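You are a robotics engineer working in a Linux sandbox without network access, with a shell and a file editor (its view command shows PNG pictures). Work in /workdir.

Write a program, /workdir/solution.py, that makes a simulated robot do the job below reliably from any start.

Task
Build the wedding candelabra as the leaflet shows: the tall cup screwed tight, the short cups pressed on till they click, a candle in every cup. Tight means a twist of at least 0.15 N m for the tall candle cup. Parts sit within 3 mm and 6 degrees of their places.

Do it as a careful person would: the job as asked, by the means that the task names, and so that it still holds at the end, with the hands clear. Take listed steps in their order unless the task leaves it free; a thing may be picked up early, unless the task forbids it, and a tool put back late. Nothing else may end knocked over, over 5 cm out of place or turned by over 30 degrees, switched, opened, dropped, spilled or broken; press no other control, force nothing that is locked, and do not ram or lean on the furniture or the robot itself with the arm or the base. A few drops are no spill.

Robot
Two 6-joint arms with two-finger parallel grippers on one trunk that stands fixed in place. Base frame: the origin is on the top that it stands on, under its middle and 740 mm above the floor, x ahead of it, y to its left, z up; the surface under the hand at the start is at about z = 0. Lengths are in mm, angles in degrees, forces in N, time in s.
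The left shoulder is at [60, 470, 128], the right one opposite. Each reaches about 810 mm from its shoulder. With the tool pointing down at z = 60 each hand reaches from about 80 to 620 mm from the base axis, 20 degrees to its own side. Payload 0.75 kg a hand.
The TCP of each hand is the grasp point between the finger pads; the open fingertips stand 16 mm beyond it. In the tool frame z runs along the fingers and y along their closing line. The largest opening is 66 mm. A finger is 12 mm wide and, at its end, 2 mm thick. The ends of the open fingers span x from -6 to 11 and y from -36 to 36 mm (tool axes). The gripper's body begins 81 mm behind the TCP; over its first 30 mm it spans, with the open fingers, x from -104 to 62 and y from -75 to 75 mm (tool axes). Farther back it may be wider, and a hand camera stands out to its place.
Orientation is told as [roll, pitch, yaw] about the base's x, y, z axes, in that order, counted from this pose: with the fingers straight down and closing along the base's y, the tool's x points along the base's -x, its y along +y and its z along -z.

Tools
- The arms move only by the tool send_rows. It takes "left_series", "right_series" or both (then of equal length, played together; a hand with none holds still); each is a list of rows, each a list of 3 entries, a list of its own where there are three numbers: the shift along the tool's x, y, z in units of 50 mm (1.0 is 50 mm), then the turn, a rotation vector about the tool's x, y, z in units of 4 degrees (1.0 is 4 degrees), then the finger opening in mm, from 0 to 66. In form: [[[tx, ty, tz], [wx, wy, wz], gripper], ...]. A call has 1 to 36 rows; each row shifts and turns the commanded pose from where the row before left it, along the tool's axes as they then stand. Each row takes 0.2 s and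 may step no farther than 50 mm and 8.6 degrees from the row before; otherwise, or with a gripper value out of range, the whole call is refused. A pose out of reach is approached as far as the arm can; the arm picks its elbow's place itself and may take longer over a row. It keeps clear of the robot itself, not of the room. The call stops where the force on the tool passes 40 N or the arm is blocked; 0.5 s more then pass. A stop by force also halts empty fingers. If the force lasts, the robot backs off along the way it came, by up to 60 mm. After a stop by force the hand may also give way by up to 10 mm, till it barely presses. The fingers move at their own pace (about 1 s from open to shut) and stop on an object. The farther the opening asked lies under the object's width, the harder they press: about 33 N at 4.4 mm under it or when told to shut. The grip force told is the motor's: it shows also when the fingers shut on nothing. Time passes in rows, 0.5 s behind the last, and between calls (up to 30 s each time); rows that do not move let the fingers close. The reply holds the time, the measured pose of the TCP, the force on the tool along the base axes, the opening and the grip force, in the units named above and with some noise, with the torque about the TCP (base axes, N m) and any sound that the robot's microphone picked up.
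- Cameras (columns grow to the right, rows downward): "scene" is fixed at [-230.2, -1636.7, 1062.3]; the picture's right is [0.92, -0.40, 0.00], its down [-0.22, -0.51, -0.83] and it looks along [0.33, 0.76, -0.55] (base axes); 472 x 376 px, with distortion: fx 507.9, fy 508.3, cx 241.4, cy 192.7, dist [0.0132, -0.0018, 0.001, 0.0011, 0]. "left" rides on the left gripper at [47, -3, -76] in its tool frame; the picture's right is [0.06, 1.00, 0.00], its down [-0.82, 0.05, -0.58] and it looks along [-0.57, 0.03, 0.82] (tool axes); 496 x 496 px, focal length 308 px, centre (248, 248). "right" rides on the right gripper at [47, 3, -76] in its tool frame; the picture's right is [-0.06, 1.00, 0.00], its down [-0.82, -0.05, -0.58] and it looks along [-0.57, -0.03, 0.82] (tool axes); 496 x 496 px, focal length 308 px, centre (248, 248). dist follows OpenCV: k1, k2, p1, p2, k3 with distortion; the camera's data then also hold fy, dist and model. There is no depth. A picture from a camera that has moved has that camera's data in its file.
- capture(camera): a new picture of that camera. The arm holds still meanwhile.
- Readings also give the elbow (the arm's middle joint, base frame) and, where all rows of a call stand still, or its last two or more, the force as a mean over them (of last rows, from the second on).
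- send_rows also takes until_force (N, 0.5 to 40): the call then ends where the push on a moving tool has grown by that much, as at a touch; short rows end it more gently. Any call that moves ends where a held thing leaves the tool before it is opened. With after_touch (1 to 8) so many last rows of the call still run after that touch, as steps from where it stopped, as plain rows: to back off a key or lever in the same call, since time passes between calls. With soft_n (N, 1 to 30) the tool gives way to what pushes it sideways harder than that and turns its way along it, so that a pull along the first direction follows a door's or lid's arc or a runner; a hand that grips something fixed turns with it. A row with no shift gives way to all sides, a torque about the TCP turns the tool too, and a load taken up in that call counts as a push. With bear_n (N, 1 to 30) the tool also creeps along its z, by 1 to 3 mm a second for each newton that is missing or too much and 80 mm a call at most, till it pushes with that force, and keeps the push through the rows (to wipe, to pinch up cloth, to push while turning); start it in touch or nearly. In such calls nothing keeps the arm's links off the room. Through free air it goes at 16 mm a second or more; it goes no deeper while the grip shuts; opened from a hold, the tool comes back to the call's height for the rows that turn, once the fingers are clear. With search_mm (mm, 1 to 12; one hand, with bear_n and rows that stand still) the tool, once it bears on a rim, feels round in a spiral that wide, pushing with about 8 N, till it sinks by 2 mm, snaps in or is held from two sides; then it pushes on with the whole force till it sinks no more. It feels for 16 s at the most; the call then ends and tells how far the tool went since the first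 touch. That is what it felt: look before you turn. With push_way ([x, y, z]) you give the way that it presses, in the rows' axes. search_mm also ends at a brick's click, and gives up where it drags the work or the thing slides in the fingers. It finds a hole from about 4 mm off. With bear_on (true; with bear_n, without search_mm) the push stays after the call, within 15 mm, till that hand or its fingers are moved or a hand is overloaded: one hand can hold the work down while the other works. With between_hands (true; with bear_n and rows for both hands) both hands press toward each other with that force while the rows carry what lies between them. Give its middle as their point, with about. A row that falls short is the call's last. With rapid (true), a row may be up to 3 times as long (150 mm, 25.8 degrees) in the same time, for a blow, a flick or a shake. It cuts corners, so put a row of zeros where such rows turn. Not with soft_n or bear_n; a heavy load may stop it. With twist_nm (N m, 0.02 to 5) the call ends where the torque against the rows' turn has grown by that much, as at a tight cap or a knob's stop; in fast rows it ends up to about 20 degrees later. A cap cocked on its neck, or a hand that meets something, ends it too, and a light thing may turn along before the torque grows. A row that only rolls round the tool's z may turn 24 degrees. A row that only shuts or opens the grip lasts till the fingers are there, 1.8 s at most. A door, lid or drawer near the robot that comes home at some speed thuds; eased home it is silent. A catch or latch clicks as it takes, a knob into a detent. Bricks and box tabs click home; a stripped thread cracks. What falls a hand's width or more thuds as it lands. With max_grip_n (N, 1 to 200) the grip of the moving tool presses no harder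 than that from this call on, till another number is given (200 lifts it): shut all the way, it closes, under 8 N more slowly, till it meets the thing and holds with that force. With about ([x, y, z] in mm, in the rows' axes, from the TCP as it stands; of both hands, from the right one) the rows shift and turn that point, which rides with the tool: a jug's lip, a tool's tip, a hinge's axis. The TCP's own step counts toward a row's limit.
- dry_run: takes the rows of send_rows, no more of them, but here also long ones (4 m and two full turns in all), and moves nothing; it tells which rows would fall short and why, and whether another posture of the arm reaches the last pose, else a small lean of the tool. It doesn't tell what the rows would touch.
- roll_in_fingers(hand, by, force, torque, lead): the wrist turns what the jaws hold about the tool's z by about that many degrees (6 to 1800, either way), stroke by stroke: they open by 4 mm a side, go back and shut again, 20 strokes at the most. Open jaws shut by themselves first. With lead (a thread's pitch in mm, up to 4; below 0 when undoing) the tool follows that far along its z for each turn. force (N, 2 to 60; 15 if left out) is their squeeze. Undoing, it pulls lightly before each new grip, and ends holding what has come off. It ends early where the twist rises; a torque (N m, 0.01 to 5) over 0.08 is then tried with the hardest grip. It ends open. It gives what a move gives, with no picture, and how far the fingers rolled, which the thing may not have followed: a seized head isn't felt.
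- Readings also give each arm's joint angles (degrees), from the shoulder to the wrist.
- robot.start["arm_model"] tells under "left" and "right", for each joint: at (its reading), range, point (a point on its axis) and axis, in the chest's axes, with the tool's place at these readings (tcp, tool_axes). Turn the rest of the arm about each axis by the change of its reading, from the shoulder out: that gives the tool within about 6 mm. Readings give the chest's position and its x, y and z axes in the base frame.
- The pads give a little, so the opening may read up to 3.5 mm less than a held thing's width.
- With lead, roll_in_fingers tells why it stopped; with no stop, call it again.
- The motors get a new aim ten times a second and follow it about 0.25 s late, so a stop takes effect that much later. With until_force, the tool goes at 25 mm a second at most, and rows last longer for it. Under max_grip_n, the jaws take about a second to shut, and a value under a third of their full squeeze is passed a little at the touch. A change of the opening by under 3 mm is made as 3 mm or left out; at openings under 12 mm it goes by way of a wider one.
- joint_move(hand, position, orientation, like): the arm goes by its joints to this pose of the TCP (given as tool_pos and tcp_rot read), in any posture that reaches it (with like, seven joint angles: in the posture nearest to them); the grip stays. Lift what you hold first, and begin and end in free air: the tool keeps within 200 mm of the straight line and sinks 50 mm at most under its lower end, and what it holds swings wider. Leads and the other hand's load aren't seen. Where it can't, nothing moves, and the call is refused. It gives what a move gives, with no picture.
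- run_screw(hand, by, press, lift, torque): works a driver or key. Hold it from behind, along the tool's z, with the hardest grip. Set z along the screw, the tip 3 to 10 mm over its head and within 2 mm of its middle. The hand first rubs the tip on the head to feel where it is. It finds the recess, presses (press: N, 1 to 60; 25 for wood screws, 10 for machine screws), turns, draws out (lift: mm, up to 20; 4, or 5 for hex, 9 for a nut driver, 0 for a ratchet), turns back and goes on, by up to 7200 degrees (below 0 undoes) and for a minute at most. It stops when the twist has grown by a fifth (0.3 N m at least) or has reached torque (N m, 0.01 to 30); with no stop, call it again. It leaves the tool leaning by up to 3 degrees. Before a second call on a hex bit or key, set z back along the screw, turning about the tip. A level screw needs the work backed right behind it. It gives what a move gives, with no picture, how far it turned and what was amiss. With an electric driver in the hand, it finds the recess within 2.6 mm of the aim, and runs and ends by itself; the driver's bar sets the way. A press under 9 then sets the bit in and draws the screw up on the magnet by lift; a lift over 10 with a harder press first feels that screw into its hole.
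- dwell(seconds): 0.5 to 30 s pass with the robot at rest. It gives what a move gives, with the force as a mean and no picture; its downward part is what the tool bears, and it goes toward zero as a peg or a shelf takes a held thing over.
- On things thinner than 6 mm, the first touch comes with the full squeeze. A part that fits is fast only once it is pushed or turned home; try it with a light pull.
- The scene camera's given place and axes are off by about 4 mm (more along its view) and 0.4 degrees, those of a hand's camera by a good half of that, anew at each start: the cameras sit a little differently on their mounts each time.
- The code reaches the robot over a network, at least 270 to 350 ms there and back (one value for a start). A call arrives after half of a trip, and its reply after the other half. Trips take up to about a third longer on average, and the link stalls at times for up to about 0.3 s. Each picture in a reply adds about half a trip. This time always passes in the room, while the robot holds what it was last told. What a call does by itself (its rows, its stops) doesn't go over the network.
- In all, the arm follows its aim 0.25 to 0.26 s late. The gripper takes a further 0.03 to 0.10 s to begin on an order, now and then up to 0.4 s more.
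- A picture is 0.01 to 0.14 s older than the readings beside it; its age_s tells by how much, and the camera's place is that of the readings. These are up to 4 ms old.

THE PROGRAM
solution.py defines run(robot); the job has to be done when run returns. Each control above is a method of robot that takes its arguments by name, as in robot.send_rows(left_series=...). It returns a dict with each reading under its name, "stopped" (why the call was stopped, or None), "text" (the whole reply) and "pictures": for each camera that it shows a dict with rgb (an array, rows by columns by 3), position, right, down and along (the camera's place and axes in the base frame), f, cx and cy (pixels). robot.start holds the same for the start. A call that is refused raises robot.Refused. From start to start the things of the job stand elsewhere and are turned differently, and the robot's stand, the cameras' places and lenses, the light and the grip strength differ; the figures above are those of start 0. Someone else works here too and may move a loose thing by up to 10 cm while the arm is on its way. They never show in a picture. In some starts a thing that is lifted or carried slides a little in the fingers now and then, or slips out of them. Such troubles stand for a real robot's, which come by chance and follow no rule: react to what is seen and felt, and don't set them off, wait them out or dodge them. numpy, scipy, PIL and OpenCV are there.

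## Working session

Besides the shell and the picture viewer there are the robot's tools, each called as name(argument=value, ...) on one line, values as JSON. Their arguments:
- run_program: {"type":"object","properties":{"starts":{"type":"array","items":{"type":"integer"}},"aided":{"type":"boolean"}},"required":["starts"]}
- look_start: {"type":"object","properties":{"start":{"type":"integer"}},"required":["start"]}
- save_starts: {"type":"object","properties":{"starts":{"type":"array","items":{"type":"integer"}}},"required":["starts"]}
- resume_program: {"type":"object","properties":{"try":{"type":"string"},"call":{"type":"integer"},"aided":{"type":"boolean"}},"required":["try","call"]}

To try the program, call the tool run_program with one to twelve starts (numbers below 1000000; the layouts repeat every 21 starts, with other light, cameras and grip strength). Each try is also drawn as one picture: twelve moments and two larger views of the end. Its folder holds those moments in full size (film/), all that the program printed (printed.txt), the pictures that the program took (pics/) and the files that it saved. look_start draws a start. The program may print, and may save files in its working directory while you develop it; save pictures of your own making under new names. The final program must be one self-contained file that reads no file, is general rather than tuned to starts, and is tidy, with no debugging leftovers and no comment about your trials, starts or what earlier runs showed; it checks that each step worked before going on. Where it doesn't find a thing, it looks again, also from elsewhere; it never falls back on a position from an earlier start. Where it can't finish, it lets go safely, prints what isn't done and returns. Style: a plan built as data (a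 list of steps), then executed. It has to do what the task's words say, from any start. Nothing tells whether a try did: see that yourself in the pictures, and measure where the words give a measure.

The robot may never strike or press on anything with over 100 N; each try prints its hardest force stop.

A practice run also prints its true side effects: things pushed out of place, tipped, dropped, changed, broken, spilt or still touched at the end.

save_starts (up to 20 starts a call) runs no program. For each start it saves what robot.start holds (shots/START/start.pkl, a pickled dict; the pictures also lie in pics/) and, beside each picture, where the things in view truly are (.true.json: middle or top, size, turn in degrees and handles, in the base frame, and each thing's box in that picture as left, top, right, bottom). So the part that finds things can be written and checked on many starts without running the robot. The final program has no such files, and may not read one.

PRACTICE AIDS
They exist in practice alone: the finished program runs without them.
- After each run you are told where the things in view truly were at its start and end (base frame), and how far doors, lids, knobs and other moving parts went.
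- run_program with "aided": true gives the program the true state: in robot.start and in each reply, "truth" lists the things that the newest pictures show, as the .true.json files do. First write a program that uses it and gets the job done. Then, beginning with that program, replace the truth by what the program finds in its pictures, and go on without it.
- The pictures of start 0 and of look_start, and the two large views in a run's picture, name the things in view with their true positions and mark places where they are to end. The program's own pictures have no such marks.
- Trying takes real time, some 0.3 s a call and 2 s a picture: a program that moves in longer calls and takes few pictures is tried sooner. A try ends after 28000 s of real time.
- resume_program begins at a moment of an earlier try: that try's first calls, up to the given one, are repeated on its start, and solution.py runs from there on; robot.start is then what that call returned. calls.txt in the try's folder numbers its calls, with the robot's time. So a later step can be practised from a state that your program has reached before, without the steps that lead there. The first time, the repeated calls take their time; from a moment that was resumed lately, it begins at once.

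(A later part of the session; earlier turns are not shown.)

```bash
cd /workdir && cat src/40_arm.py src/10_geometry.py
```

```text
# ---------------------------------------------------------------- the arms

OPEN = 66.0
ROW_GRAIN = np.array([0.1, 0.1, 0.1, 0.01, 0.01, 0.01])     # the robot rounds each row to this
WAIST, LIFT, ELBOW, WRIST, ROLL = 0, 1, 2, 4, 5
# how far each joint stays behind its command: under the arm's weight, and for friction
SAG, FRICTION = np.radians([0, -1.82, -0.69, 0, -4.0, 0]), np.radians([0.22, 0.78, 0.48, 0.21, 0.26, 0.23])


def weight_on(joints, push=0.0):
    """The torque (kg m) that the arm's weight puts on each joint, while the tool pushes down on something."""
    _, shoulder, elbow, _, wrist, _ = np.moveaxis(joints, -1, 0)
    borne = push / 9810
    hand = (0.09 - borne * HAND) * np.sin(shoulder + elbow + wrist)
    forearm = (0.42 - borne * FOREARM) * np.sin(shoulder + elbow) + hand
    upper_arm = (0.13 - borne * ELBOW_OFFSET) * np.cos(shoulder) + (0.66 - borne * UPPER_ARM) * np.sin(shoulder) + forearm
    return np.stack([0 * hand, upper_arm, forearm, 0 * hand, hand, 0 * hand], -1)


class Arm:
    """One arm. All poses given to it and taken from it are true ones, corrected by its calibration."""

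    # joint offsets, shift and lean of the foot, shift and turn of the camera, give of shoulder, elbow and wrist
    ERROR_SPREAD = np.array([2.0] * 6 + [4, 4, 4, 0.3, 0.3] + [2, 2, 3, 0.25, 0.25, 0.25] + [0.5, 0.5, 1.0])

    def __init__(self, robot, side):
        self.robot, self.side, self.reply = robot, side, robot.start
        self.errors = np.zeros(len(self.ERROR_SPREAD))
        self.opening, self.held, self.clicked, self.failed = OPEN, None, False, []
        self.camera_bias = shift(*((self.reading @ mount_of(side))[:3, 3] - robot.start["pictures"][side]["position"]))
        self.goal, self.aim, self.command = self.pose, self.joints, self.reading
        self.heading, self.lag = np.zeros(6), np.zeros(6)

    # ---- where it is

    @property
    def reading(self):
        roll, pitch, yaw = self.reply[self.side + "_tcp_rot"]
        axes = turn("z", yaw) @ turn("y", pitch) @ turn("x", roll) @ tool_axes(0)
        return shift(*self.reply[self.side + "_tool_pos"]) @ axes

    @property
    def gap(self):
        return self.reply[self.side + "_finger_gap"]

    @property
    def joints(self):
        return inverse(self.side, self.reading)

    @property
    def pose(self):
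        return self.true_pose(self.joints)

    @property
    def mount(self):
        return shift(*self.errors[11:14]) @ mount_of(self.side) @ twist(np.r_[MIDDLE, self.errors[14:17]])

    @property
    def support(self):
        """The upward force on the tool, from the shoulder's torque; it includes that joint's friction."""
        lever = (self.reading[:3, 3] - SHOULDER[self.side]) / 1000
        torque = np.cross(lever, self.reply[self.side + "_contact_force"]) + self.reply[self.side + "_moment"]
        return (torque[0] * lever[1] - torque[1] * lever[0]) / (lever[:2] @ lever[:2])

    @property
    def twisting(self):
        """The torque with which the tool turns clockwise, seen from above; it includes the last joint's friction."""
        return self.reply[self.side + "_moment"][2]

    def deflection(self, joints):
        """How far the joints truly are from their readings, in radians."""
        return np.radians(self.errors[:6] + weight_on(joints) * np.insert(self.errors[17:], [0, 2, 3], 0))

    def foot(self):
        shoulder = shift(*SHOULDER[self.side])
        return shoulder @ twist(np.r_[self.errors[6:11], 0]) @ inv(shoulder)

    def true_pose(self, joints):
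        return self.foot() @ forward(self.side, joints + self.deflection(joints))

    def joints_for(self, pose):
        """The joint readings at which the tool truly has this pose."""
        true = inverse(self.side, inv(self.foot()) @ pose)
        return true - self.deflection(true - self.deflection(true))

    def reaches(self, poses):
        joints = self.joints_for(poses)
        return ((joints > JOINT_MIN) & (joints < JOINT_MAX)).all(-1)

    def clears_foot(self, poses):
        """Whether the hand stays off the arm's own foot; unturned and leaning away it can come nearest."""
        joints = self.joints_for(poses)
        poses = forward(self.side, joints)
        tilt, spin = -np.degrees(np.arcsin(poses[..., 2, 0])), np.degrees(joints[..., ROLL])
        nearest = np.minimum(np.interp(tilt, (-25, -15, 0, 14), (129, 127, 141, 194)) + 0.9 * abs(spin), 188 + abs(tilt))
        return (poses[..., 2, 3] > 110) | (norm(poses[..., :2, 3] - SHOULDER[self.side][:2]) > nearest)

    def miss(self, point=MIDDLE):
        """How far a point that rides with the tool is from where the goal would have it."""
        return apply(self.pose, point) - apply(self.goal, point)

    def grips(self, shape):
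        return -6 < self.gap - shape.width < 3.5

    def look(self):
        return View(self, self.robot.capture(camera=self.side)["pictures"][self.side])

    # ---- moving it

    def call(self, control, **arguments):
        try:
            self.reply = getattr(self.robot, control)(**arguments)
        except self.robot.Refused as refusal:
            self.command = self.reading
            raise Trouble(f"the robot refuses: {refusal}") from refusal
        self.clicked |= any(sound in self.reply["text"] for sound in ("snap", "click"))
        return self.reply["text"]

    def anchor(self):
        """Makes the commanded pose known again, and such that the arm stays where it is."""
        self.goal, self.aim, self.heading, self.lag = self.pose, self.joints, np.zeros(6), np.zeros(6)
        self.command = forward(self.side, self.aim + SAG * weight_on(self.aim))
        angles = Rotation.from_matrix((self.command @ tool_axes(0))[:3, :3]).as_euler("xyz", degrees=True)
        self.call("joint_move", hand=self.side, position=self.command[:3, 3].tolist(), orientation=angles.tolist(),
                  like=self.reply[self.side + "_joint angles"])

    def send(self, commands, **options):
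        """Plays commanded poses, in as many rows as they need."""
        rows = []
        for command in commands:
            step = untwist(inv(self.command) @ command)
            for left in range(int(max(norm(step[:3]) / 48, norm(step[3:]) / 8.4)) + 1, 0, -1):
                rows.append(np.round(untwist(inv(self.command) @ command) / left / ROW_GRAIN) * ROW_GRAIN)
                self.command = self.command @ twist(rows[-1])
        rows = [[(row[:3] / 50).tolist(), (row[3:] / 4).tolist(), self.opening] for row in rows]
        for first in range(0, len(rows), 36):
            text = self.call("send_rows", **{self.side + "_series": rows[first:first + 36]}, **options)
            short = self.reply["stopped"] or ("out of reach" if "out of reach" in text else None)
            if short:
                self.anchor()
                if "twist_nm" in options and "torque grew" in short:
                    return
                raise Trouble(f"the {self.side} arm stopped short: {short}")

    def drive(self, aims, push=0.0, **options):
        """Takes the joints through the aims, leading each by its sag and, the way it turns, by its friction."""
        commands = []
        for aim in aims:
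            turning = abs(aim - self.aim) > 0.0008
            self.heading = np.where(turning, np.sign(aim - self.aim), self.heading)
            self.aim = np.where(turning, aim, self.aim)
            commands.append(aim + SAG * weight_on(aim, push) + FRICTION * self.heading + self.lag)
        self.send(forward(self.side, np.array(commands)), **options)

    def follow(self, poses):
        self.goal = poses[-1]
        self.drive(self.joints_for(np.array(poses)))

    def learn(self, gain=0.5, joints=(LIFT, ELBOW, WRIST)):
        """Adds a share of the joints' present miss to their lead."""
        self.lag = (self.lag + gain * (self.aim - self.joints) * np.isin(range(6), joints)).clip(-0.03, 0.03)

    def slope(self, joint, point):
        """How a point that rides with the tool moves for a radian of one joint."""
        return (apply(self.true_pose(self.joints + 1e-4 * np.eye(6)[joint]), point) - apply(self.pose, point)) / 1e-4

    def turn_only(self, turns):
        """Turns some joints, {joint: radians}, from where they are, and leaves the others stuck."""
        self.aim, self.heading = self.joints, np.zeros(6)
        self.drive([self.aim + [turns.get(joint, 0.0) for joint in range(6)]])

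    def roll_to(self, degrees, **options):
        """Turns the last joint alone."""
        aims = np.tile(self.aim, (int(abs(degrees - np.degrees(self.aim[ROLL])) / 8.2) + 1, 1))
        aims[:, ROLL] = np.linspace(self.aim[ROLL], np.radians(degrees), len(aims) + 1)[1:]
        self.goal = self.true_pose(aims[-1])
        self.drive(aims, **options)

    def align(self, point, target, tolerance, tries=8):
        """Brings a point that rides with the tool over a target, by the waist and the wrist alone."""
        for _ in range(tries):
            slopes = np.array([self.slope(joint, point)[:2] for joint in (WAIST, WRIST)])
            turns = np.linalg.solve(slopes.T, target - apply(self.pose, point)[:2])
            turns = {joint: np.clip(angle, -0.03, 0.03) for joint, angle, slope in zip((WAIST, WRIST), turns, slopes)
                     if abs(angle) * norm(slope) > tolerance}
            if not turns:
                return
            self.turn_only(turns)
            self.learn(0.5, list(turns))

    def set_fingers(self, opening, force=None):
        self.opening = float(np.clip(opening, 0, OPEN))
        self.send([self.command], **({"max_grip_n": force} if force else {}))
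"""Builds the wedding candelabra as its leaflet shows.

Each arm first calibrates itself against the plinth and the drip dishes. The parts are then found in the hand
cameras' pictures and measured by fitting their known shapes to the edges seen: on the table, in the fingers,
and in their places. Lengths are in mm, angles in degrees (joint angles in radians), poses are 4x4 matrices.
"""
from contextlib import suppress
from dataclasses import dataclass
from itertools import product
from typing import Callable

import cv2
import numpy as np
from scipy import ndimage
from scipy.spatial.transform import Rotation


class Trouble(Exception):
    """A step did not work; the message says what was seen or felt."""


# ---------------------------------------------------------------- poses and kinematics

def shift(x=0.0, y=0.0, z=0.0):
    x, y, z = np.broadcast_arrays(x, y, z)
    pose = np.tile(np.eye(4), x.shape + (1, 1))
    pose[..., :3, 3] = np.stack([x, y, z], -1)
    return pose


def turn(axis, degrees):
    angle = np.radians(degrees)
    i, j = {"x": (1, 2), "y": (2, 0), "z": (0, 1)}[axis]
    pose = np.tile(np.eye(4), np.shape(angle) + (1, 1))
    pose[..., i, i] = pose[..., j, j] = np.cos(angle)
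    pose[..., j, i] = np.sin(angle)
    pose[..., i, j] = -np.sin(angle)
    return pose


def twist(values):
    """The pose given by a shift (three numbers) and a rotation vector (three more)."""
    pose = shift(*values[:3])
    pose[:3, :3] = Rotation.from_rotvec(values[3:], degrees=True).as_matrix()
    return pose


def untwist(pose):
    return np.r_[pose[:3, 3], Rotation.from_matrix(pose[:3, :3]).as_rotvec(degrees=True)]


def apply(pose, points):
    return np.asarray(points, float) @ pose[:3, :3].T + pose[:3, 3]


def norm(vectors):
    return np.linalg.norm(vectors, axis=-1)


def wrap(degrees, period=360.0):
    return (degrees + period / 2) % period - period / 2


def yaw_of(pose):
    return np.degrees(np.arctan2(pose[1, 0], pose[0, 0]))


def lean_of(pose):
    return np.degrees(np.arccos(np.clip(pose[2, 2], -1, 1)))


def squared(pose, like):
    """The pose on the table under a square thing, turned by quarters to be as like the other as it can."""
    return shift(*pose[:2, 3]) @ turn("z", yaw_of(like) + wrap(yaw_of(pose) - yaw_of(like), 90))


def tool_axes(azimuth, tilt=0.0):
    """Fingers down, camera looking along the azimuth, fingertips tilted forward."""
    return turn("z", azimuth) @ turn("y", 180.0 - np.asarray(tilt))


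inv = np.linalg.inv
SHOULDER = {"right": np.array([60.0, -470.0, 128.0]), "left": np.array([60.0, 470.0, 128.0])}
UPPER_ARM, ELBOW_OFFSET, FOREARM, HAND = 300.0, 60.0, 300.0, 199.7
JOINT_MIN = np.radians([-150, -55, 32, -110, 16, -150])
JOINT_MAX = np.radians([150, 72, 165, 110, 121, 150])


def forward(side, joints):
    q = np.moveaxis(np.degrees(joints), -1, 0)
    return (shift(*SHOULDER[side]) @ turn("z", q[0]) @ turn("y", q[1]) @ shift(ELBOW_OFFSET, 0, UPPER_ARM)
            @ turn("y", q[2]) @ shift(z=FOREARM) @ turn("z", q[3]) @ turn("y", q[4]) @ turn("z", q[5])
            @ shift(z=HAND))


def inverse(side, pose):
    """Joint angles with the elbow up; for a pose out of reach, those of the stretched arm."""
    wrist = pose[..., :3, 3] - HAND * pose[..., :3, 2] - SHOULDER[side]
    upper, skew = np.hypot(UPPER_ARM, ELBOW_OFFSET), np.arctan2(ELBOW_OFFSET, UPPER_ARM)
    bend = np.arccos(np.clip((norm(wrist) ** 2 - upper ** 2 - FOREARM ** 2) / (2 * upper * FOREARM), -1, 1))
    waist = np.arctan2(wrist[..., 1], wrist[..., 0])
    shoulder = (np.arctan2(norm(wrist[..., :2]), wrist[..., 2]) - skew
                - np.arctan2(FOREARM * np.sin(bend), upper + FOREARM * np.cos(bend)))
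    m = turn("y", -np.degrees(shoulder + bend + skew)) @ turn("z", -np.degrees(waist)) @ pose
    return np.stack([waist, shoulder, bend + skew, np.arctan2(m[..., 1, 2], m[..., 0, 2]),
                     np.arccos(np.clip(m[..., 2, 2], -1, 1)), np.arctan2(m[..., 2, 1], -m[..., 2, 0])], -1)


def polar(side, pose):
    """Azimuth, radius and height of a tool pose about the shoulder; its yaw from that azimuth, its tilt and roll."""
    x, y = pose[:2, 3] - SHOULDER[side][:2]
    azimuth = np.degrees(np.arctan2(y, x))
    yaw, pitch, roll = Rotation.from_matrix((pose @ tool_axes(0))[:3, :3]).as_euler("ZYX", degrees=True)
    return np.array([azimuth, np.hypot(x, y), pose[2, 3], wrap(yaw - azimuth), -pitch, -roll])


def from_polar(side, values):
    azimuth, radius, z, yaw, tilt, roll = np.moveaxis(np.array(values, float), -1, 0)
    return (shift(*SHOULDER[side][:2]) @ turn("z", azimuth) @ shift(radius, 0, z) @ tool_axes(yaw, tilt)
            @ turn("x", roll))


def sweep(side, start, end, stride, eased=False):
    """Poses from one set of polar values to another, at most a stride (and a quarter as many degrees) apart."""
    change = end - start
    length = norm([np.radians(change[0]) * max(start[1], end[1]), change[1], change[2]])
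    angle = norm([change[0] + change[3], change[4], change[5]])
    count = int(max(length, 4 * angle) / stride * (1.57 if eased else 1)) + 1
    shares = np.arange(1, count + 1) / count
    return from_polar(side, start + np.outer((1 - np.cos(np.pi * shares)) / 2 if eased else shares, change))


def least_squares(residuals, start, spread, noise, rounds=4, expected=None):
    """Robust Gauss-Newton; each unknown is held to its expected value by its spread."""
    x = np.array(start, float)
    expected = np.zeros(len(x)) if expected is None else expected
    for _ in range(rounds):
        r = residuals(x)
        jacobian = np.array([residuals(x + step) - r for step in 1e-3 * np.eye(len(x))]).T / 1e-3
        weight = 0.1 / (noise ** 2 + r ** 2)
        normal = jacobian.T @ (jacobian * weight[:, None]) + np.diag(spread ** -2.0)
        x -= np.linalg.solve(normal, jacobian.T @ (weight * r) + (x - expected) / spread ** 2)
    return x
```

```bash
cd /workdir && cat src/20_shapes.py; cat dev/dig.py
```

```text
# ---------------------------------------------------------------- the parts' shapes

def circle(radius, z, count, phase=0.0):
    angle = np.radians(phase + np.arange(count) * 360.0 / count)
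    return np.c_[radius * np.cos(angle), radius * np.sin(angle), np.full(count, float(z))]


class Lathe:
    """A turned solid, given by the corners (radius, height) of its section, counter-clockwise."""

    def __init__(self, *corners):
        self.corners = np.array(corners, float)
        self.steps = np.roll(self.corners, -1, 0) - self.corners
        self.normals = self.steps[:, ::-1] * [1, -1] / norm(self.steps)[:, None]
        section = np.zeros((520, 280), np.uint8)
        cv2.fillPoly(section, [np.int32(self.corners * 4)], 1)
        self.section = cv2.erode(section, np.ones((3, 3))) > 0

    def contains(self, points):
        row, column = np.int32(points[..., 2] * 4), np.int32(norm(points[..., :2]) * 4)
        return self.section[row.clip(0, 519), column.clip(0, 279)] & (row > 0)

    def edges(self, eye):
        """Points on the outlines and sharp rims seen from eye, and the edges' directions there."""
        points, ways = [], []
        for i, ((radius, z), step, normal) in enumerate(zip(self.corners, self.steps, self.normals)):
            if radius > 0:
                rim = circle(radius, z, int(np.clip(radius * 2.5, 12, 56)))
                sight = np.c_[rim[:, :2] @ eye[:2] / radius - radius, eye[2] - rim[:, 2]]
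                before, after = sight @ self.normals[i - 1] > 0, sight @ normal > 0
                rim = rim[(before != after) | (before & (normal @ self.normals[i - 1] < 0.55))]
                points.append(rim)
                ways.append(np.cross([0, 0, 1], rim) / radius)
            count = int(norm(step) / 2.5)
            if count and normal[0] > 0.3:
                r, h = (self.corners[i] + np.outer((np.arange(count) + 0.5) / count, step)).T
                cosine = (r - normal[1] * (eye[2] - h) / normal[0]) / max(norm(eye[:2]), 1e-6)
                r, h, cosine = (values[abs(cosine) < 1] for values in (r, h, cosine))
                for sign in (-1, 1):
                    angle = np.arctan2(eye[1], eye[0]) + sign * np.arccos(cosine)
                    outward = np.c_[np.cos(angle), np.sin(angle)]
                    points.append(np.c_[outward * r[:, None], h])
                    ways.append(np.c_[outward * step[0], np.full(len(h), step[1])] / norm(step))
        return np.vstack(points), np.vstack(ways)


class Block:
    """A square prism. Its edges are those of its top, and with upright=True its two outlines as well."""

    def __init__(self, half, bottom, top, count, upright=False):
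        self.half, self.bottom, self.top, self.count, self.upright = half, bottom, top, count, upright

    def contains(self, points):
        z = points[..., 2]
        return (abs(points[..., :2]).max(-1) < self.half - 0.3) & (z > self.bottom) & (z < self.top - 0.3)

    def edges(self, eye):
        points, ways = [], []
        along = np.linspace(-0.85, 0.85, self.count)
        for quarter in turn("z", np.arange(4) * 90.0):
            points.append(apply(quarter, [(self.half, self.half * s, self.top) for s in along]))
            ways.append(np.tile(quarter[:3, 1], (self.count, 1)))
            x, y, _ = apply(quarter.T, eye)
            if self.upright and (x > self.half) != (y > self.half):
                heights = np.arange(self.bottom + 4, self.top, 3.0)
                points.append(apply(quarter, [(self.half, self.half, z) for z in heights]))
                ways.append(np.tile([0, 0, 1.0], (len(heights), 1)))
        return np.vstack(points), np.vstack(ways)


@dataclass(eq=False)
class Shape:
    name: str
    solids: list            # (solid, its place in the part)
    bulk: list              # (x, y, radius, top): upright cylinders that enclose the part
    marks: list = ()        # (colour, points, weight): the colours by which it is spotted
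    period: float = 0.0     # the turn after which it looks the same; 0 for a round part
    width: float = 0.0      # where the fingers hold it
    grip_height: float = 0.0
    core: float = np.inf    # seen from close by, only the edges this near its axis are true to the model

    @property
    def height(self):
        return max(top for *_, top in self.bulk)

    def on_side(self, prop=0.0):
        """Its pose when it lies along x with its middle over the origin, its top end higher by prop."""
        lean = np.degrees(np.arccos(prop / self.height))
        return shift(z=(self.width + abs(prop)) / 2) @ turn("y", lean) @ shift(z=-self.height / 2)

    @property
    def toppled(self):
        """The shape by which it is spotted when it lies along x."""
        colour, radius, half = self.marks[0][0], self.width / 2, self.height / 2
        axis = np.linspace((5 - half, 0, radius), (half - 5, 0, radius), 7)
        beside, beyond = (0, radius + 14, 0), np.outer((-18, 18), (1, 0, 0))
        around = np.r_[axis + beside, axis - beside, axis[[0, -1]] + beyond]
        return Shape(self.name, [], [], [(colour, axis, 1.0), (colour, around, -0.7)], period=180)

    @property
    def underside(self):
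        return np.vstack([circle(r, 0, int(r / 3) + 1) + (x, y, 0)
                          for x, y, radius, _ in self.bulk for r in np.arange(radius, 0, -15)])

    def hides(self, points, eye):
        """Which of the points lie behind the part, seen from eye."""
        rays = (eye - points) / norm(eye - points)[:, None]
        probes = points[:, None] + rays[:, None] * np.r_[1.2:12:1.2, 12:130:2.5][:, None]
        return np.any([solid.contains(probes - place).any(1) for solid, place in self.solids], 0)

    def edges(self, eye):
        found = [solid.edges(eye - place) for solid, place in self.solids]
        points = np.vstack([points + place for (points, _), (_, place) in zip(found, self.solids)])
        seen = ~self.hides(points, eye) & ((norm(eye) > 220) | (norm(points[:, :2]) < self.core))
        return points[seen], np.vstack([ways for _, ways in found])[seen]


def round_part(name, section, width, grip_height, marks):
    solid = Lathe(*section)
    return Shape(name, [(solid, MIDDLE)], [(0, 0, *solid.corners.max(0))], marks, 0, width, grip_height)


def brass_marks(*heights):
    return [("brass", circle(6, z, 4), 1 / len(heights)) for z in heights]


MIDDLE = np.zeros(3)
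ARM_ENDS = circle(85, 0, 4)
ROSES = circle(48, 0, 8)
PLINTH_TOP, DOME_TOP, POST_TOP, STUD_TOP = 24.0, 34.0, 104.0, 117.0
PAN_TOP, STEP_TOP, PIN_TOP = 21.0, 26.0, 38.0

SLAB = Shape("plinth", [(Block(64.7, 0, 22, 14), MIDDLE)],
             [(0, 0, 22, DOME_TOP), (0, 0, 5, STUD_TOP)] + [(x, y, 46, 23) for x, y, _ in circle(46, 0, 4, 45)],
             [("white", np.r_[circle(55, 22, 4), circle(77, 22, 4, 45), circle(60, 22, 8, 22.5)], 0.8),
              ("white", np.r_[circle(77, 22, 4), circle(84, 22, 8, 22.5)], -0.8),
              ("brass", circle(13, 28, 6), 0.3)], period=90)
POST = Shape("post", [(Lathe((0, 22), (22, 22), (22, 26), (15, 32), (9, DOME_TOP), (0, DOME_TOP)), MIDDLE),
                      (Block(4.5, DOME_TOP, POST_TOP, 3, upright=True), MIDDLE),
                      (Lathe((0, POST_TOP), (3, POST_TOP), (3, 116), (2.2, STUD_TOP), (0, STUD_TOP)), MIDDLE)],
             [(0, 0, 6.5, STUD_TOP)], period=90)
ROSE = Lathe((0, 12), (6, 13), (12, 21), (14, 30), (12.5, 35), (8, 38), (0, 39))
RING = Shape("rose ring", [(Lathe((22.7, 0), (57, 0), (57, 8), (22.7, 8)), MIDDLE)] + [(ROSE, p) for p in ROSES],
             [(0, 0, 71, 16)] + [(x, y, 14, 39) for x, y, _ in ROSES],
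             [("pink", np.vstack([circle(8, 32, 5) + p for p in ROSES[::2]]), 0.7), ("green", circle(28, 8, 8), 0.4)],
             period=90, width=28, grip_height=32, core=25)
ARM_END = Shape("arm's end", [(Lathe((0, 18), (11.7, 18), (11.9, PAN_TOP), (7, PAN_TOP), (7, STEP_TOP), (4, STEP_TOP),
                                     (4, 36), (2.7, PIN_TOP), (0, PIN_TOP)), MIDDLE)], [(0, 0, 12.5, PIN_TOP)])
CROSSPIECE = Shape("crosspiece",
                   [(Lathe((0, 0), (15.3, 0), (15.2, 14), (0, 14)), MIDDLE), (Block(4.9, 14, 14, 4), MIDDLE)]
                   + [(ARM_END.solids[0][0], p) for p in ARM_ENDS],
                   [(0, 0, 15, 14)] + [(x, y, 12.5, PIN_TOP) for x, y, _ in ARM_ENDS]
                   + [(x, y, 5, 18) for r in (24, 38, 52, 66) for x, y, _ in circle(r, 0, 4)],
                   [("brass", circle(10, 12, 4, 45), 0.25), ("brass", np.r_[circle(30, 8, 4), circle(55, 8, 4)], 0.3),
                    ("brass", np.r_[circle(79, 21, 4), circle(91, 21, 4)], 0.55)], period=90, width=30, grip_height=16)
COLUMN = round_part("column", [(7.5, 0), (14.5, 0), (14.6, 4), (9.5, 7), (9.5, 12), (13.7, 16), (16.1, 21.7), (17.1, 28),
                               (16.2, 34), (12.9, 39.4), (8.8, 45.3), (14.4, 51.3), (14.9, 55.9), (8.1, 55.9)], 33, 36,
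                    brass_marks(12, 27, 39))
TALL_CUP = round_part("tall cup", [(0, 0), (11.8, 0), (11.8, 3), (8.9, 6), (8.9, 31), (14.1, 37.1), (14.7, 57.6),
                                   (15.3, 58.6), (15.8, 59.7), (12.6, 59.7), (11.9, 56.5), (10.9, 38), (0, 38)], 31, 53,
                      brass_marks(12, 33, 48))
SHORT_CUP = round_part("short cup", [(0, 0), (11.8, 0), (11.9, 3), (8.5, 6), (8.5, 11), (14.2, 16.4), (14.8, 37),
                                     (15.2, 37.6), (15.9, 38.7), (12.7, 38.7), (11.8, 35.6), (10.9, 17), (0, 17)], 31, 32,
                       brass_marks(12, 21, 33))
DISH = round_part("drip dish", [(8.5, 0.7), (12, 0), (25.4, 2.2), (27.1, 12.8), (24.2, 12.7), (24.2, 4), (7.2, 3.7)],
                  54, 18, [("white", circle(18, 8, 8), 1.0), ("white", circle(36, 8, 8), -0.8)])
CANDLE = round_part("candle", [(0, 0), (10.6, 0), (10.4, 91.5), (9, 100.5), (3.4, 109), (0, 109)], 21, 75,
                    [("wax", circle(3, z, 4), 0.34) for z in (37, 62, 87)]
                    + [("wax", circle(25, z, 8), -0.3) for z in (37, 62, 87)])
BRASS = (COLUMN, TALL_CUP, SHORT_CUP)
SLENDER = BRASS + (CANDLE,)     # these can fall over
RACK_FLOOR = 8.0
RACK = Shape("candle rack", [(Block(25, 0, 30, 2), np.array([x, 0.0, 0.0])) for x in range(-100, 101, 50)],
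             [(x, 0, 29, 30) for x in range(-100, 101, 25)], period=180)


@dataclass(eq=False)
class Thing:
    shape: Shape
    pose: np.ndarray        # in the base frame; while it is held, in the tool's frame
    placed: bool = False

    @property
    def xy(self):
        """Where its middle is."""
        return apply(self.pose, (0, 0, self.shape.height / 2))[:2]

    @property
    def lies(self):
        return lean_of(self.pose) > 45

    @property
    def bulk(self):
        """Cylinders (x, y, radius, top) that stand on the table and enclose the thing."""
        x, y, radius, top = np.transpose(self.shape.bulk)
        lean = np.sin(np.radians(lean_of(self.pose)))
        shares = np.linspace(0, 1, 2 + int(lean * self.shape.height / 12)) if lean > 0.1 else [1]
        ends = [apply(self.pose, np.c_[x, y, top * share]) for share in shares]
        return np.vstack([np.c_[end[:, :2], radius, end[:, 2] + radius * lean] for end in ends])
import sys,glob,re,os
for d in sorted(glob.glob(f'/workdir/runs/{sys.argv[1]}_start*'),key=lambda s:int(s.split('start')[1])):
    f=d+'/log.txt'
    if not os.path.exists(f): print(d,'no log');continue
    L=open(f).read().split('\n');st=[l for l in L if l.startswith('== state')]
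    print('--',os.path.basename(d),[l for l in L if l.startswith('survey')][:1],st[-1:] ,'takes',sum(l.startswith('>> take') for l in L))
    last=None
    for i,l in enumerate(L):
        if l.startswith('!!') or re.match(r'\w*(Error|Trouble|Refused)',l.split('.')[-1] if ':' in l and l.startswith(('solution','__main__')) else l) or ('heard' in l and 'snap' not in l):
            if l!=last: print('   ',i+1,l.strip()[:200])
            last=l
```

```bash
cd /workdir && python3 dev/dig.py 032 | cut -c1-170 | head -70; grep -n "take candle" -A12 runs/032_start32/log.txt | cut -c1-220 | head -70
```

```text
-- 032_start29 ['survey [1, 1, 1, 1, 4, 4, 5] cpu 39 clock 190.1'] ['== state 0 at call 177'] takes 2
    94 !! column: forced drop
    189 !! column: no column is to be seen
    604 !! Giving up: the column cannot be put in its place. Not done: column, crosspiece, tall cup, far drip dish, left drip dish, right drip dish, near drip dish, far s
-- 032_start30 ['survey [1, 1, 1, 1, 4, 4, 5] cpu 39 clock 277.3'] ['== state 10 at call 1065'] takes 21
    96 !! column: forced drop
    317 !! crosspiece: forced drop
    455 !! tall cup: forced drop
    955 !! right short cup: forced drop
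    1126 !! near short cup: no hand can bring a short cup to its place
    1627 !! Giving up: the near short cup cannot be put in its place. Not done: near short cup, far candle, left candle, middle candle, right candle, near candle.
-- 032_start31 ['survey [1, 1, 1, 1, 4, 4, 5] cpu 39 clock 192.9'] ['== state 2 at call 512'] takes 10
    112 !! column: forced drop
    337 !! crosspiece: forced drop
    492 !! tall cup: forced drop
    585 !! tall cup: no hand can bring a tall cup to its place
    761 !! Giving up: the tall cup cannot be put in its place. Not done: tall cup, far drip dish, left drip dish, right drip dish, near drip dish, far short cup, left sho
-- 032_start32 ['survey [1, 1, 1, 1, 4, 4, 5] cpu 37 clock 194.1'] ['== state 10 at call 1292'] takes 31
    99 !! column: forced drop
    428 !! tall cup: forced drop
    966 !! far short cup: forced drop
    1010 !! far short cup: the hand meets something on its way down
    1276 !! right short cup: forced drop
    1438 !! near short cup: forced drop
    1486 !! near short cup: the right arm stopped short: stopped in row 15 (right hand): the held thing left the tool; the commanded pose is now the measured one
    1538 !! near short cup: the left arm stopped short: stopped in row 10 (left hand): the held thing left the tool; the commanded pose is now the measured one
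    1589 !! near short cup: the left arm stopped short: stopped in row 6 (left hand): the held thing left the tool; the commanded pose is now the measured one
    1652 !! near short cup: no hand can bring a short cup to its place
    1748 !! near short cup: no short cup is to be seen
    1831 !! Giving up: the near short cup cannot be put in its place. Not done: near short cup, far candle, left candle, middle candle, right candle, near candle.
-- 032_start33 ['survey [1, 1, 1, 1, 4, 4, 5] cpu 38 clock 188.2'] ['== state 10 at call 1351'] takes 27
    10 !! rose ring: the rose ring is not where it was
    135 !! column: forced drop
    298 !! crosspiece: the right arm stopped short: stopped in row 11 (right hand): the held thing left the tool; the commanded pose is now the measured one
    376 !! crosspiece: forced drop
    553 !! tall cup: forced drop
    669 !! tall cup: the right arm stopped short: stopped in row 12 (right hand): the held thing left the tool; the commanded pose is now the measured one
    1301 !! right short cup: forced drop
    1490 !! near short cup: no hand can bring a short cup to its place
    1659 !! Giving up: the near short cup cannot be put in its place. Not done: near short cup, far candle, left candle, middle candle, right candle, near candle.
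-- 032_start34 ['survey [1, 1, 1, 1, 4, 4, 5] cpu 39 clock 193.9'] ['== state 10 at call 1395'] takes 27
    104 !! column: forced drop
    331 !! crosspiece: forced drop
    589 !! tall cup: forced drop
    714 !! tall cup: no hand can bring a tall cup to its place
    1267 !! left short cup: forced drop
    1335 !! left short cup: the short cup is not where it was
    1561 !! near short cup: no hand can bring a short cup to its place
    1701 !! near short cup: forced drop
    1799 !! near short cup: no hand can bring a short cup to its place
    2007 !! Giving up: the near short cup cannot be put in its place. Not done: near short cup, far candle, left candle, middle candle, right candle, near candle.
306:>> take candle right [459.0  -9.8   8.0] [ 49.1 612.1  84.7   0.9  30.0  -0.0] -> [ 79.4 351.0  76.8   0.6  30.0  -0.0] cost 0.0
307-#371 r n27 at [459.9  -6.7 157.5] miss [-0.1  1.2  3.7] F [ 2.5 -0.1  2.2] S1.8 gap 39.8   
308-#372 r n1 at [459.4  -6.9 156.0] miss [-0.6  1.5  2.2] F [2.5 0.2 3.4] S3.2 gap 32.9   
309-#373 look ('ner candle', [460.0, -11.0, 63.0], -77.0, 0) ('ner candle', [449.0, 38.0, 63.0], -77.0, 0) ('ner candle', [438.0, 87.0, 63.0], -77.0, 0)
310-   fit15 candle q0.86 d [-0.5 -0.4 -0.0  0.0  0.0  0.0] at [458.4 -10.2   8.0] lean 0.0 yaw -0.0
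311-#374 r n1 at [459.3  -7.1 149.4] miss [-0.1  1.3  3.6] F [ 1.9 -0.2  2.8] S2.5 gap 32.9   
312-#375 r n1 at [460.7  -7.4 148.8] miss [0.6 0.1 3.1] F [2.4 0.6 0.4] S0.1 gap 32.9   
313-#376 r n1 at [461.1  -8.1 143.3] miss [ 0.3 -0.7  5.2] F [2.0 0.9 2.6] S2.3 gap 32.9   
314-#377 r n1 at [462.2  -8.3 132.8] miss [ 0.9 -1.7  2.3] F [1.7 0.2 3.0] S2.8 gap 32.9   
315-#378 r n1 at [461.3  -9.4 124.3] miss [-0.6 -1.7  1.4] F [2.8 0.3 2.3] S2.0 gap 32.9   
316-#379 r n1 at [462.1  -8.6 114.5] miss [ 0.6 -1.8 -0.8] F [ 1.9 -0.8  2.6] S2.4 gap 32.9   
317-#380 r n1 at [462.2  -8.7 108.3] miss [ 0.6 -1.9  0.6] F [ 3.1 -0.1  3.1] S2.9 gap 32.9   
318-#381 r n1 at [461.5  -9.3 101.1] miss [-0.4 -1.8  1.1] F [2.5 0.2 2.5] S2.3 gap 32.9   
--
1417:>> take candle right [ 124.0 -128.0    0.0] [ 79.4 351.0  76.8   0.6  30.0  -0.0] -> [ 39.2 240.4  76.8   0.8  30.0  -0.0] cost 0.0
1418-#1293 r n20 at [ 123.7 -125.4  144.6] miss [-0.5  0.7 -1.2] F [-1.0  0.4  3.9] S3.5 gap 25.8   
1419-#1294 r n1 at [ 123.5 -125.4  143.1] miss [-0.6  0.9 -2.7] F [-0.4  0.0  0.3] S0.5 gap 32.9   
1420-#1295 look ('ner candle', [126.0, -130.0, 55.0], -48.0, 0) ('candle cup', [32.0, -68.0, 14.0], 90.0, 88) ('drip dish', [325.0, -129.0, 118.0], 45.0, 0)
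1421-   fit87 candle q0.85 d [-0.9 -1.8 -0.0  0.0  0.0  0.0] at [ 125.6 -129.2   -0.0] lean 0.0 yaw 80.0
1422-#1296 r n1 at [ 126.8 -126.6  137.0] miss [-0.2 -0.7 -0.7] F [1.1 0.6 1.6] S1.0 gap 32.9   
1423-#1297 r n1 at [ 127.4 -126.9  129.0] miss [-0.4 -1.3 -1.1] F [-0.1 -0.1  2.4] S1.9 gap 32.9   
1424-#1298 r n1 at [ 127.3 -126.0  122.1] miss [ 0.5 -1.1 -0.4] F [0.3 0.3 2.6] S2.1 gap 32.9   
1425-#1299 r n1 at [ 127.5 -126.4  115.3] miss [ 0.1 -1.3  0.4] F [0.4 0.2 3.3] S2.8 gap 32.9   
1426-#1300 r n1 at [ 127.6 -126.7  107.4] miss [-0.2 -1.5  0.1] F [ 1.1 -0.7  2.4] S2.1 gap 32.9   
1427-#1301 r n1 at [ 127.1 -127.3   99.2] miss [-0.8 -1.1 -0.4] F [1.4 1.3 3.3] S3.0 gap 32.9   
1428-#1302 r n1 at [ 127.6 -126.7   91.4] miss [-0.2 -1.5 -0.6] F [ 1.8 -0.4  3.0] S2.7 gap 32.9   
1429-#1303 r n1 at [ 127.8 -125.9   85.3] miss [ 0.6 -1.6  0.9] F [1.1 0.6 3.1] S2.8 gap 32.9   
--
1464:>> take candle right [141.9 -73.4   7.6] [ 81.2 331.7  22.9 -15.5  21.0   0.1] -> [ 70.4 620.2  21.8  19.6  24.0  -0.0] cost 1.0
1465-#1330 r n13 at [ 110.9 -142.1   91.5] miss [ 0.1 -0.1 -0.4] F [-4.5 -0.5 -1.0] S-1.9 gap 0.0   
1466-#1331 r n1 at [ 111.1 -141.6   91.7] miss [ 0.6 -0.3 -0.2] F [-0.0 -1.2 -0.2] S-0.3 gap 32.9   
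1467-#1332 look ('ner candle', [125.0, -112.0, 10.0], -25.0, 91) ('candle cup', [32.0, -68.0, 14.0], 90.0, 88) ('drip dish', [325.0, -129.0, 118.0], 45.0, 0)
1468-   fit92 candle q0.81 d [ 0.7 -0.3 -1.7  0.6  1.2 -0.0] at [142.8 -72.0   8.0] lean 88.2 yaw -112.4
1469-#1333 r n1 at [ 110.3 -141.0   83.3] miss [-0.3  0.5  0.6] F [0.6 0.0 3.6] S3.3 gap 32.9   
1470-#1334 r n1 at [ 110.5 -141.3   74.6] miss [-0.6  0.4 -0.4] F [1.4 1.1 2.8] S2.5 gap 32.9   
1471-#1335 r n1 at [ 110.8 -140.1   67.8] miss [0.7 0.1 0.4] F [ 0.8 -0.3  2.7] S2.3 gap 32.9   
1472-#1336 r n1 at [ 110.9 -139.9   60.7] miss [0.9 0.0 0.9] F [ 1.1 -0.4  2.5] S2.3 gap 32.9   
1473-#1337 r n1 at [ 110.2 -140.3   51.8] miss [ 0.4  0.7 -0.4] F [1.2 0.3 2.5] S2.4 gap 32.9   
1474-#1338 r n1 at [ 110.4 -141.4   44.3] miss [-0.7  0.4 -0.2] F [ 1.2 -0.6  3.2] S3.1 gap 32.9   
1475-#1339 r n1 at [ 109.9 -140.6   37.0] miss [0.1 0.9 0.1] F [ 0.4 -0.1  1.6] S1.2 gap 32.9   
1476-#1340 r n1 at [ 109.8 -139.9   29.1] miss [ 0.8  1.1 -0.2] F [1.4 0.2 3.0] S3.0 gap 32.9   
--
1519:>> take candle left [201.1 -10.5   9.0] [-69.1 429.9  20.7 -29.5  37.9  -0.0] -> [-57.1 383.1  79.7 -32.9 -52.0   0.0] cost 3.9
1520-#1368 l n18 at [212.7  70.0  90.4] miss [-1.6  0.6  0.7] F [-0.4 -1.8  2.1] S2.2 gap 62.8   
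1521-#1369 l n1 at [212.7  70.4  89.5] miss [-1.9  0.8 -0.2] F [-1.1 -0.5  1.4] S1.5 gap 32.9   
1522-#1370 look ('ner candle', [210.0, 42.0, 10.0], -9.0, 91) ('ner candle', [427.0, 135.0, 63.0], -77.0, 0) ('ner candle', [438.0, 87.0, 63.0], -77.0, 0)
1523-   fit99 candle q0.96 d [-0.2  0.4  1.4  0.0  0.0  0.0] at [200.8  -9.1   9.2] lean 90.0 yaw 79.1
1524-#1371 l n1 at [213.5  71.0  83.5] miss [-0.8  1.2  1.5] F [ 0.4 -0.4  2.5] S2.3 gap 32.9   
1525-#1372 l n1 at [212.9  70.0  83.1] miss [-0.2  0.2  1.1] F [-0.7  1.6 -0.7] S-0.9 gap 32.9   
1526-#1373 l n1 at [211.8  69.3  75.6] miss [-0.2 -1.1  1.3] F [-0.1 -0.9  1.3] S1.3 gap 32.9   
1527-#1374 l n1 at [211.2  69.2  67.6] miss [-0.5 -1.7  1.0] F [0.4 1.0 2.6] S2.4 gap 32.9   
1528-#1375 l n1 at [211.3  69.6  59.4] miss [-0.7 -1.4  0.3] F [ 0.4 -0.7  1.6] S1.6 gap 32.9   
1529-#1376 l n1 at [212.3  70.2  50.7] miss [-0.7 -0.2 -0.8] F [-0.2  0.0  2.7] S2.6 gap 32.9   
1530-#1377 l n1 at [212.7  70.0  43.9] miss [-0.3  0.0  0.1] F [0.3 0.6 2.0] S1.9 gap 32.9   
1531-#1378 l n1 at [212.7  69.8  36.8] miss [-0.2 -0.0  0.6] F [ 0.3 -0.8  2.9] S2.9 gap 32.9   
--
1566:>> take candle left [199.9  -8.1   9.2] [-68.9 428.1  20.5 -31.0  38.2   0.0] -> [-56.4 415.0  79.7 -43.6 -52.0  -0.0] cost 4.3
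1567-#1405 l n17 at [213.1  71.2  88.5] miss [-1.0 -0.1 -1.0] F [ 0.2 -0.7  2.0] S2.0 gap 0.5   
1568-#1406 l n1 at [212.8  72.5  87.5] miss [-2.2  0.3 -2.0] F [-2.3 -1.1  1.1] S1.0 gap 32.4   
1569-#1407 look ('ner candle', [210.0, 45.0, 10.0], -10.0, 91) ('ner candle', [427.0, 135.0, 63.0], -77.0, 0) ('ner candle', [438.0, 87.0, 63.0], -77.0, 0)
1570-   fit104 candle q0.93 d [-0.4  0.3  1.6  0.0 -0.3 -0.0] at [199.9  -6.4   9.2] lean 89.9 yaw 80.0
1571-#1408 l n1 at [214.3  72.5  82.5] miss [-0.0  0.7  0.4] F [0.2 0.9 2.7] S2.5 gap 32.4   
1572-#1409 l n1 at [214.1  73.0  74.0] miss [-0.6  0.8 -0.4] F [1.5 0.3 2.4] S2.4 gap 32.4   
1573-#1410 l n1 at [214.1  72.5  67.0] miss [-0.1  0.5  0.2] F [ 0.8 -0.6  2.3] S2.2 gap 32.4   
1574-#1411 l n1 at [213.5  73.5  59.0] miss [-1.4  0.6 -0.1] F [0.1 0.3 2.0] S1.9 gap 32.4   
1575-#1412 l n1 at [213.7  72.7  50.7] miss [-0.5  0.3 -0.9] F [ 0.9 -0.3  1.5] S1.5 gap 32.4   
1576-#1413 l n1 at [214.3  71.8  43.8] miss [ 0.5  0.4 -0.1] F [0.4 0.5 2.6] S2.5 gap 32.4   
1577-#1414 l n1 at [213.4  72.8  36.6] miss [-0.8  0.1  0.3] F [1.5 0.5 1.7] S1.9 gap 32.4   
1578-#1415 l n1 at [213.6  72.8  28.7] miss [-0.7  0.3  0.1] F [0.4 0.0 1.7] S1.7 gap 32.4   
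--
```

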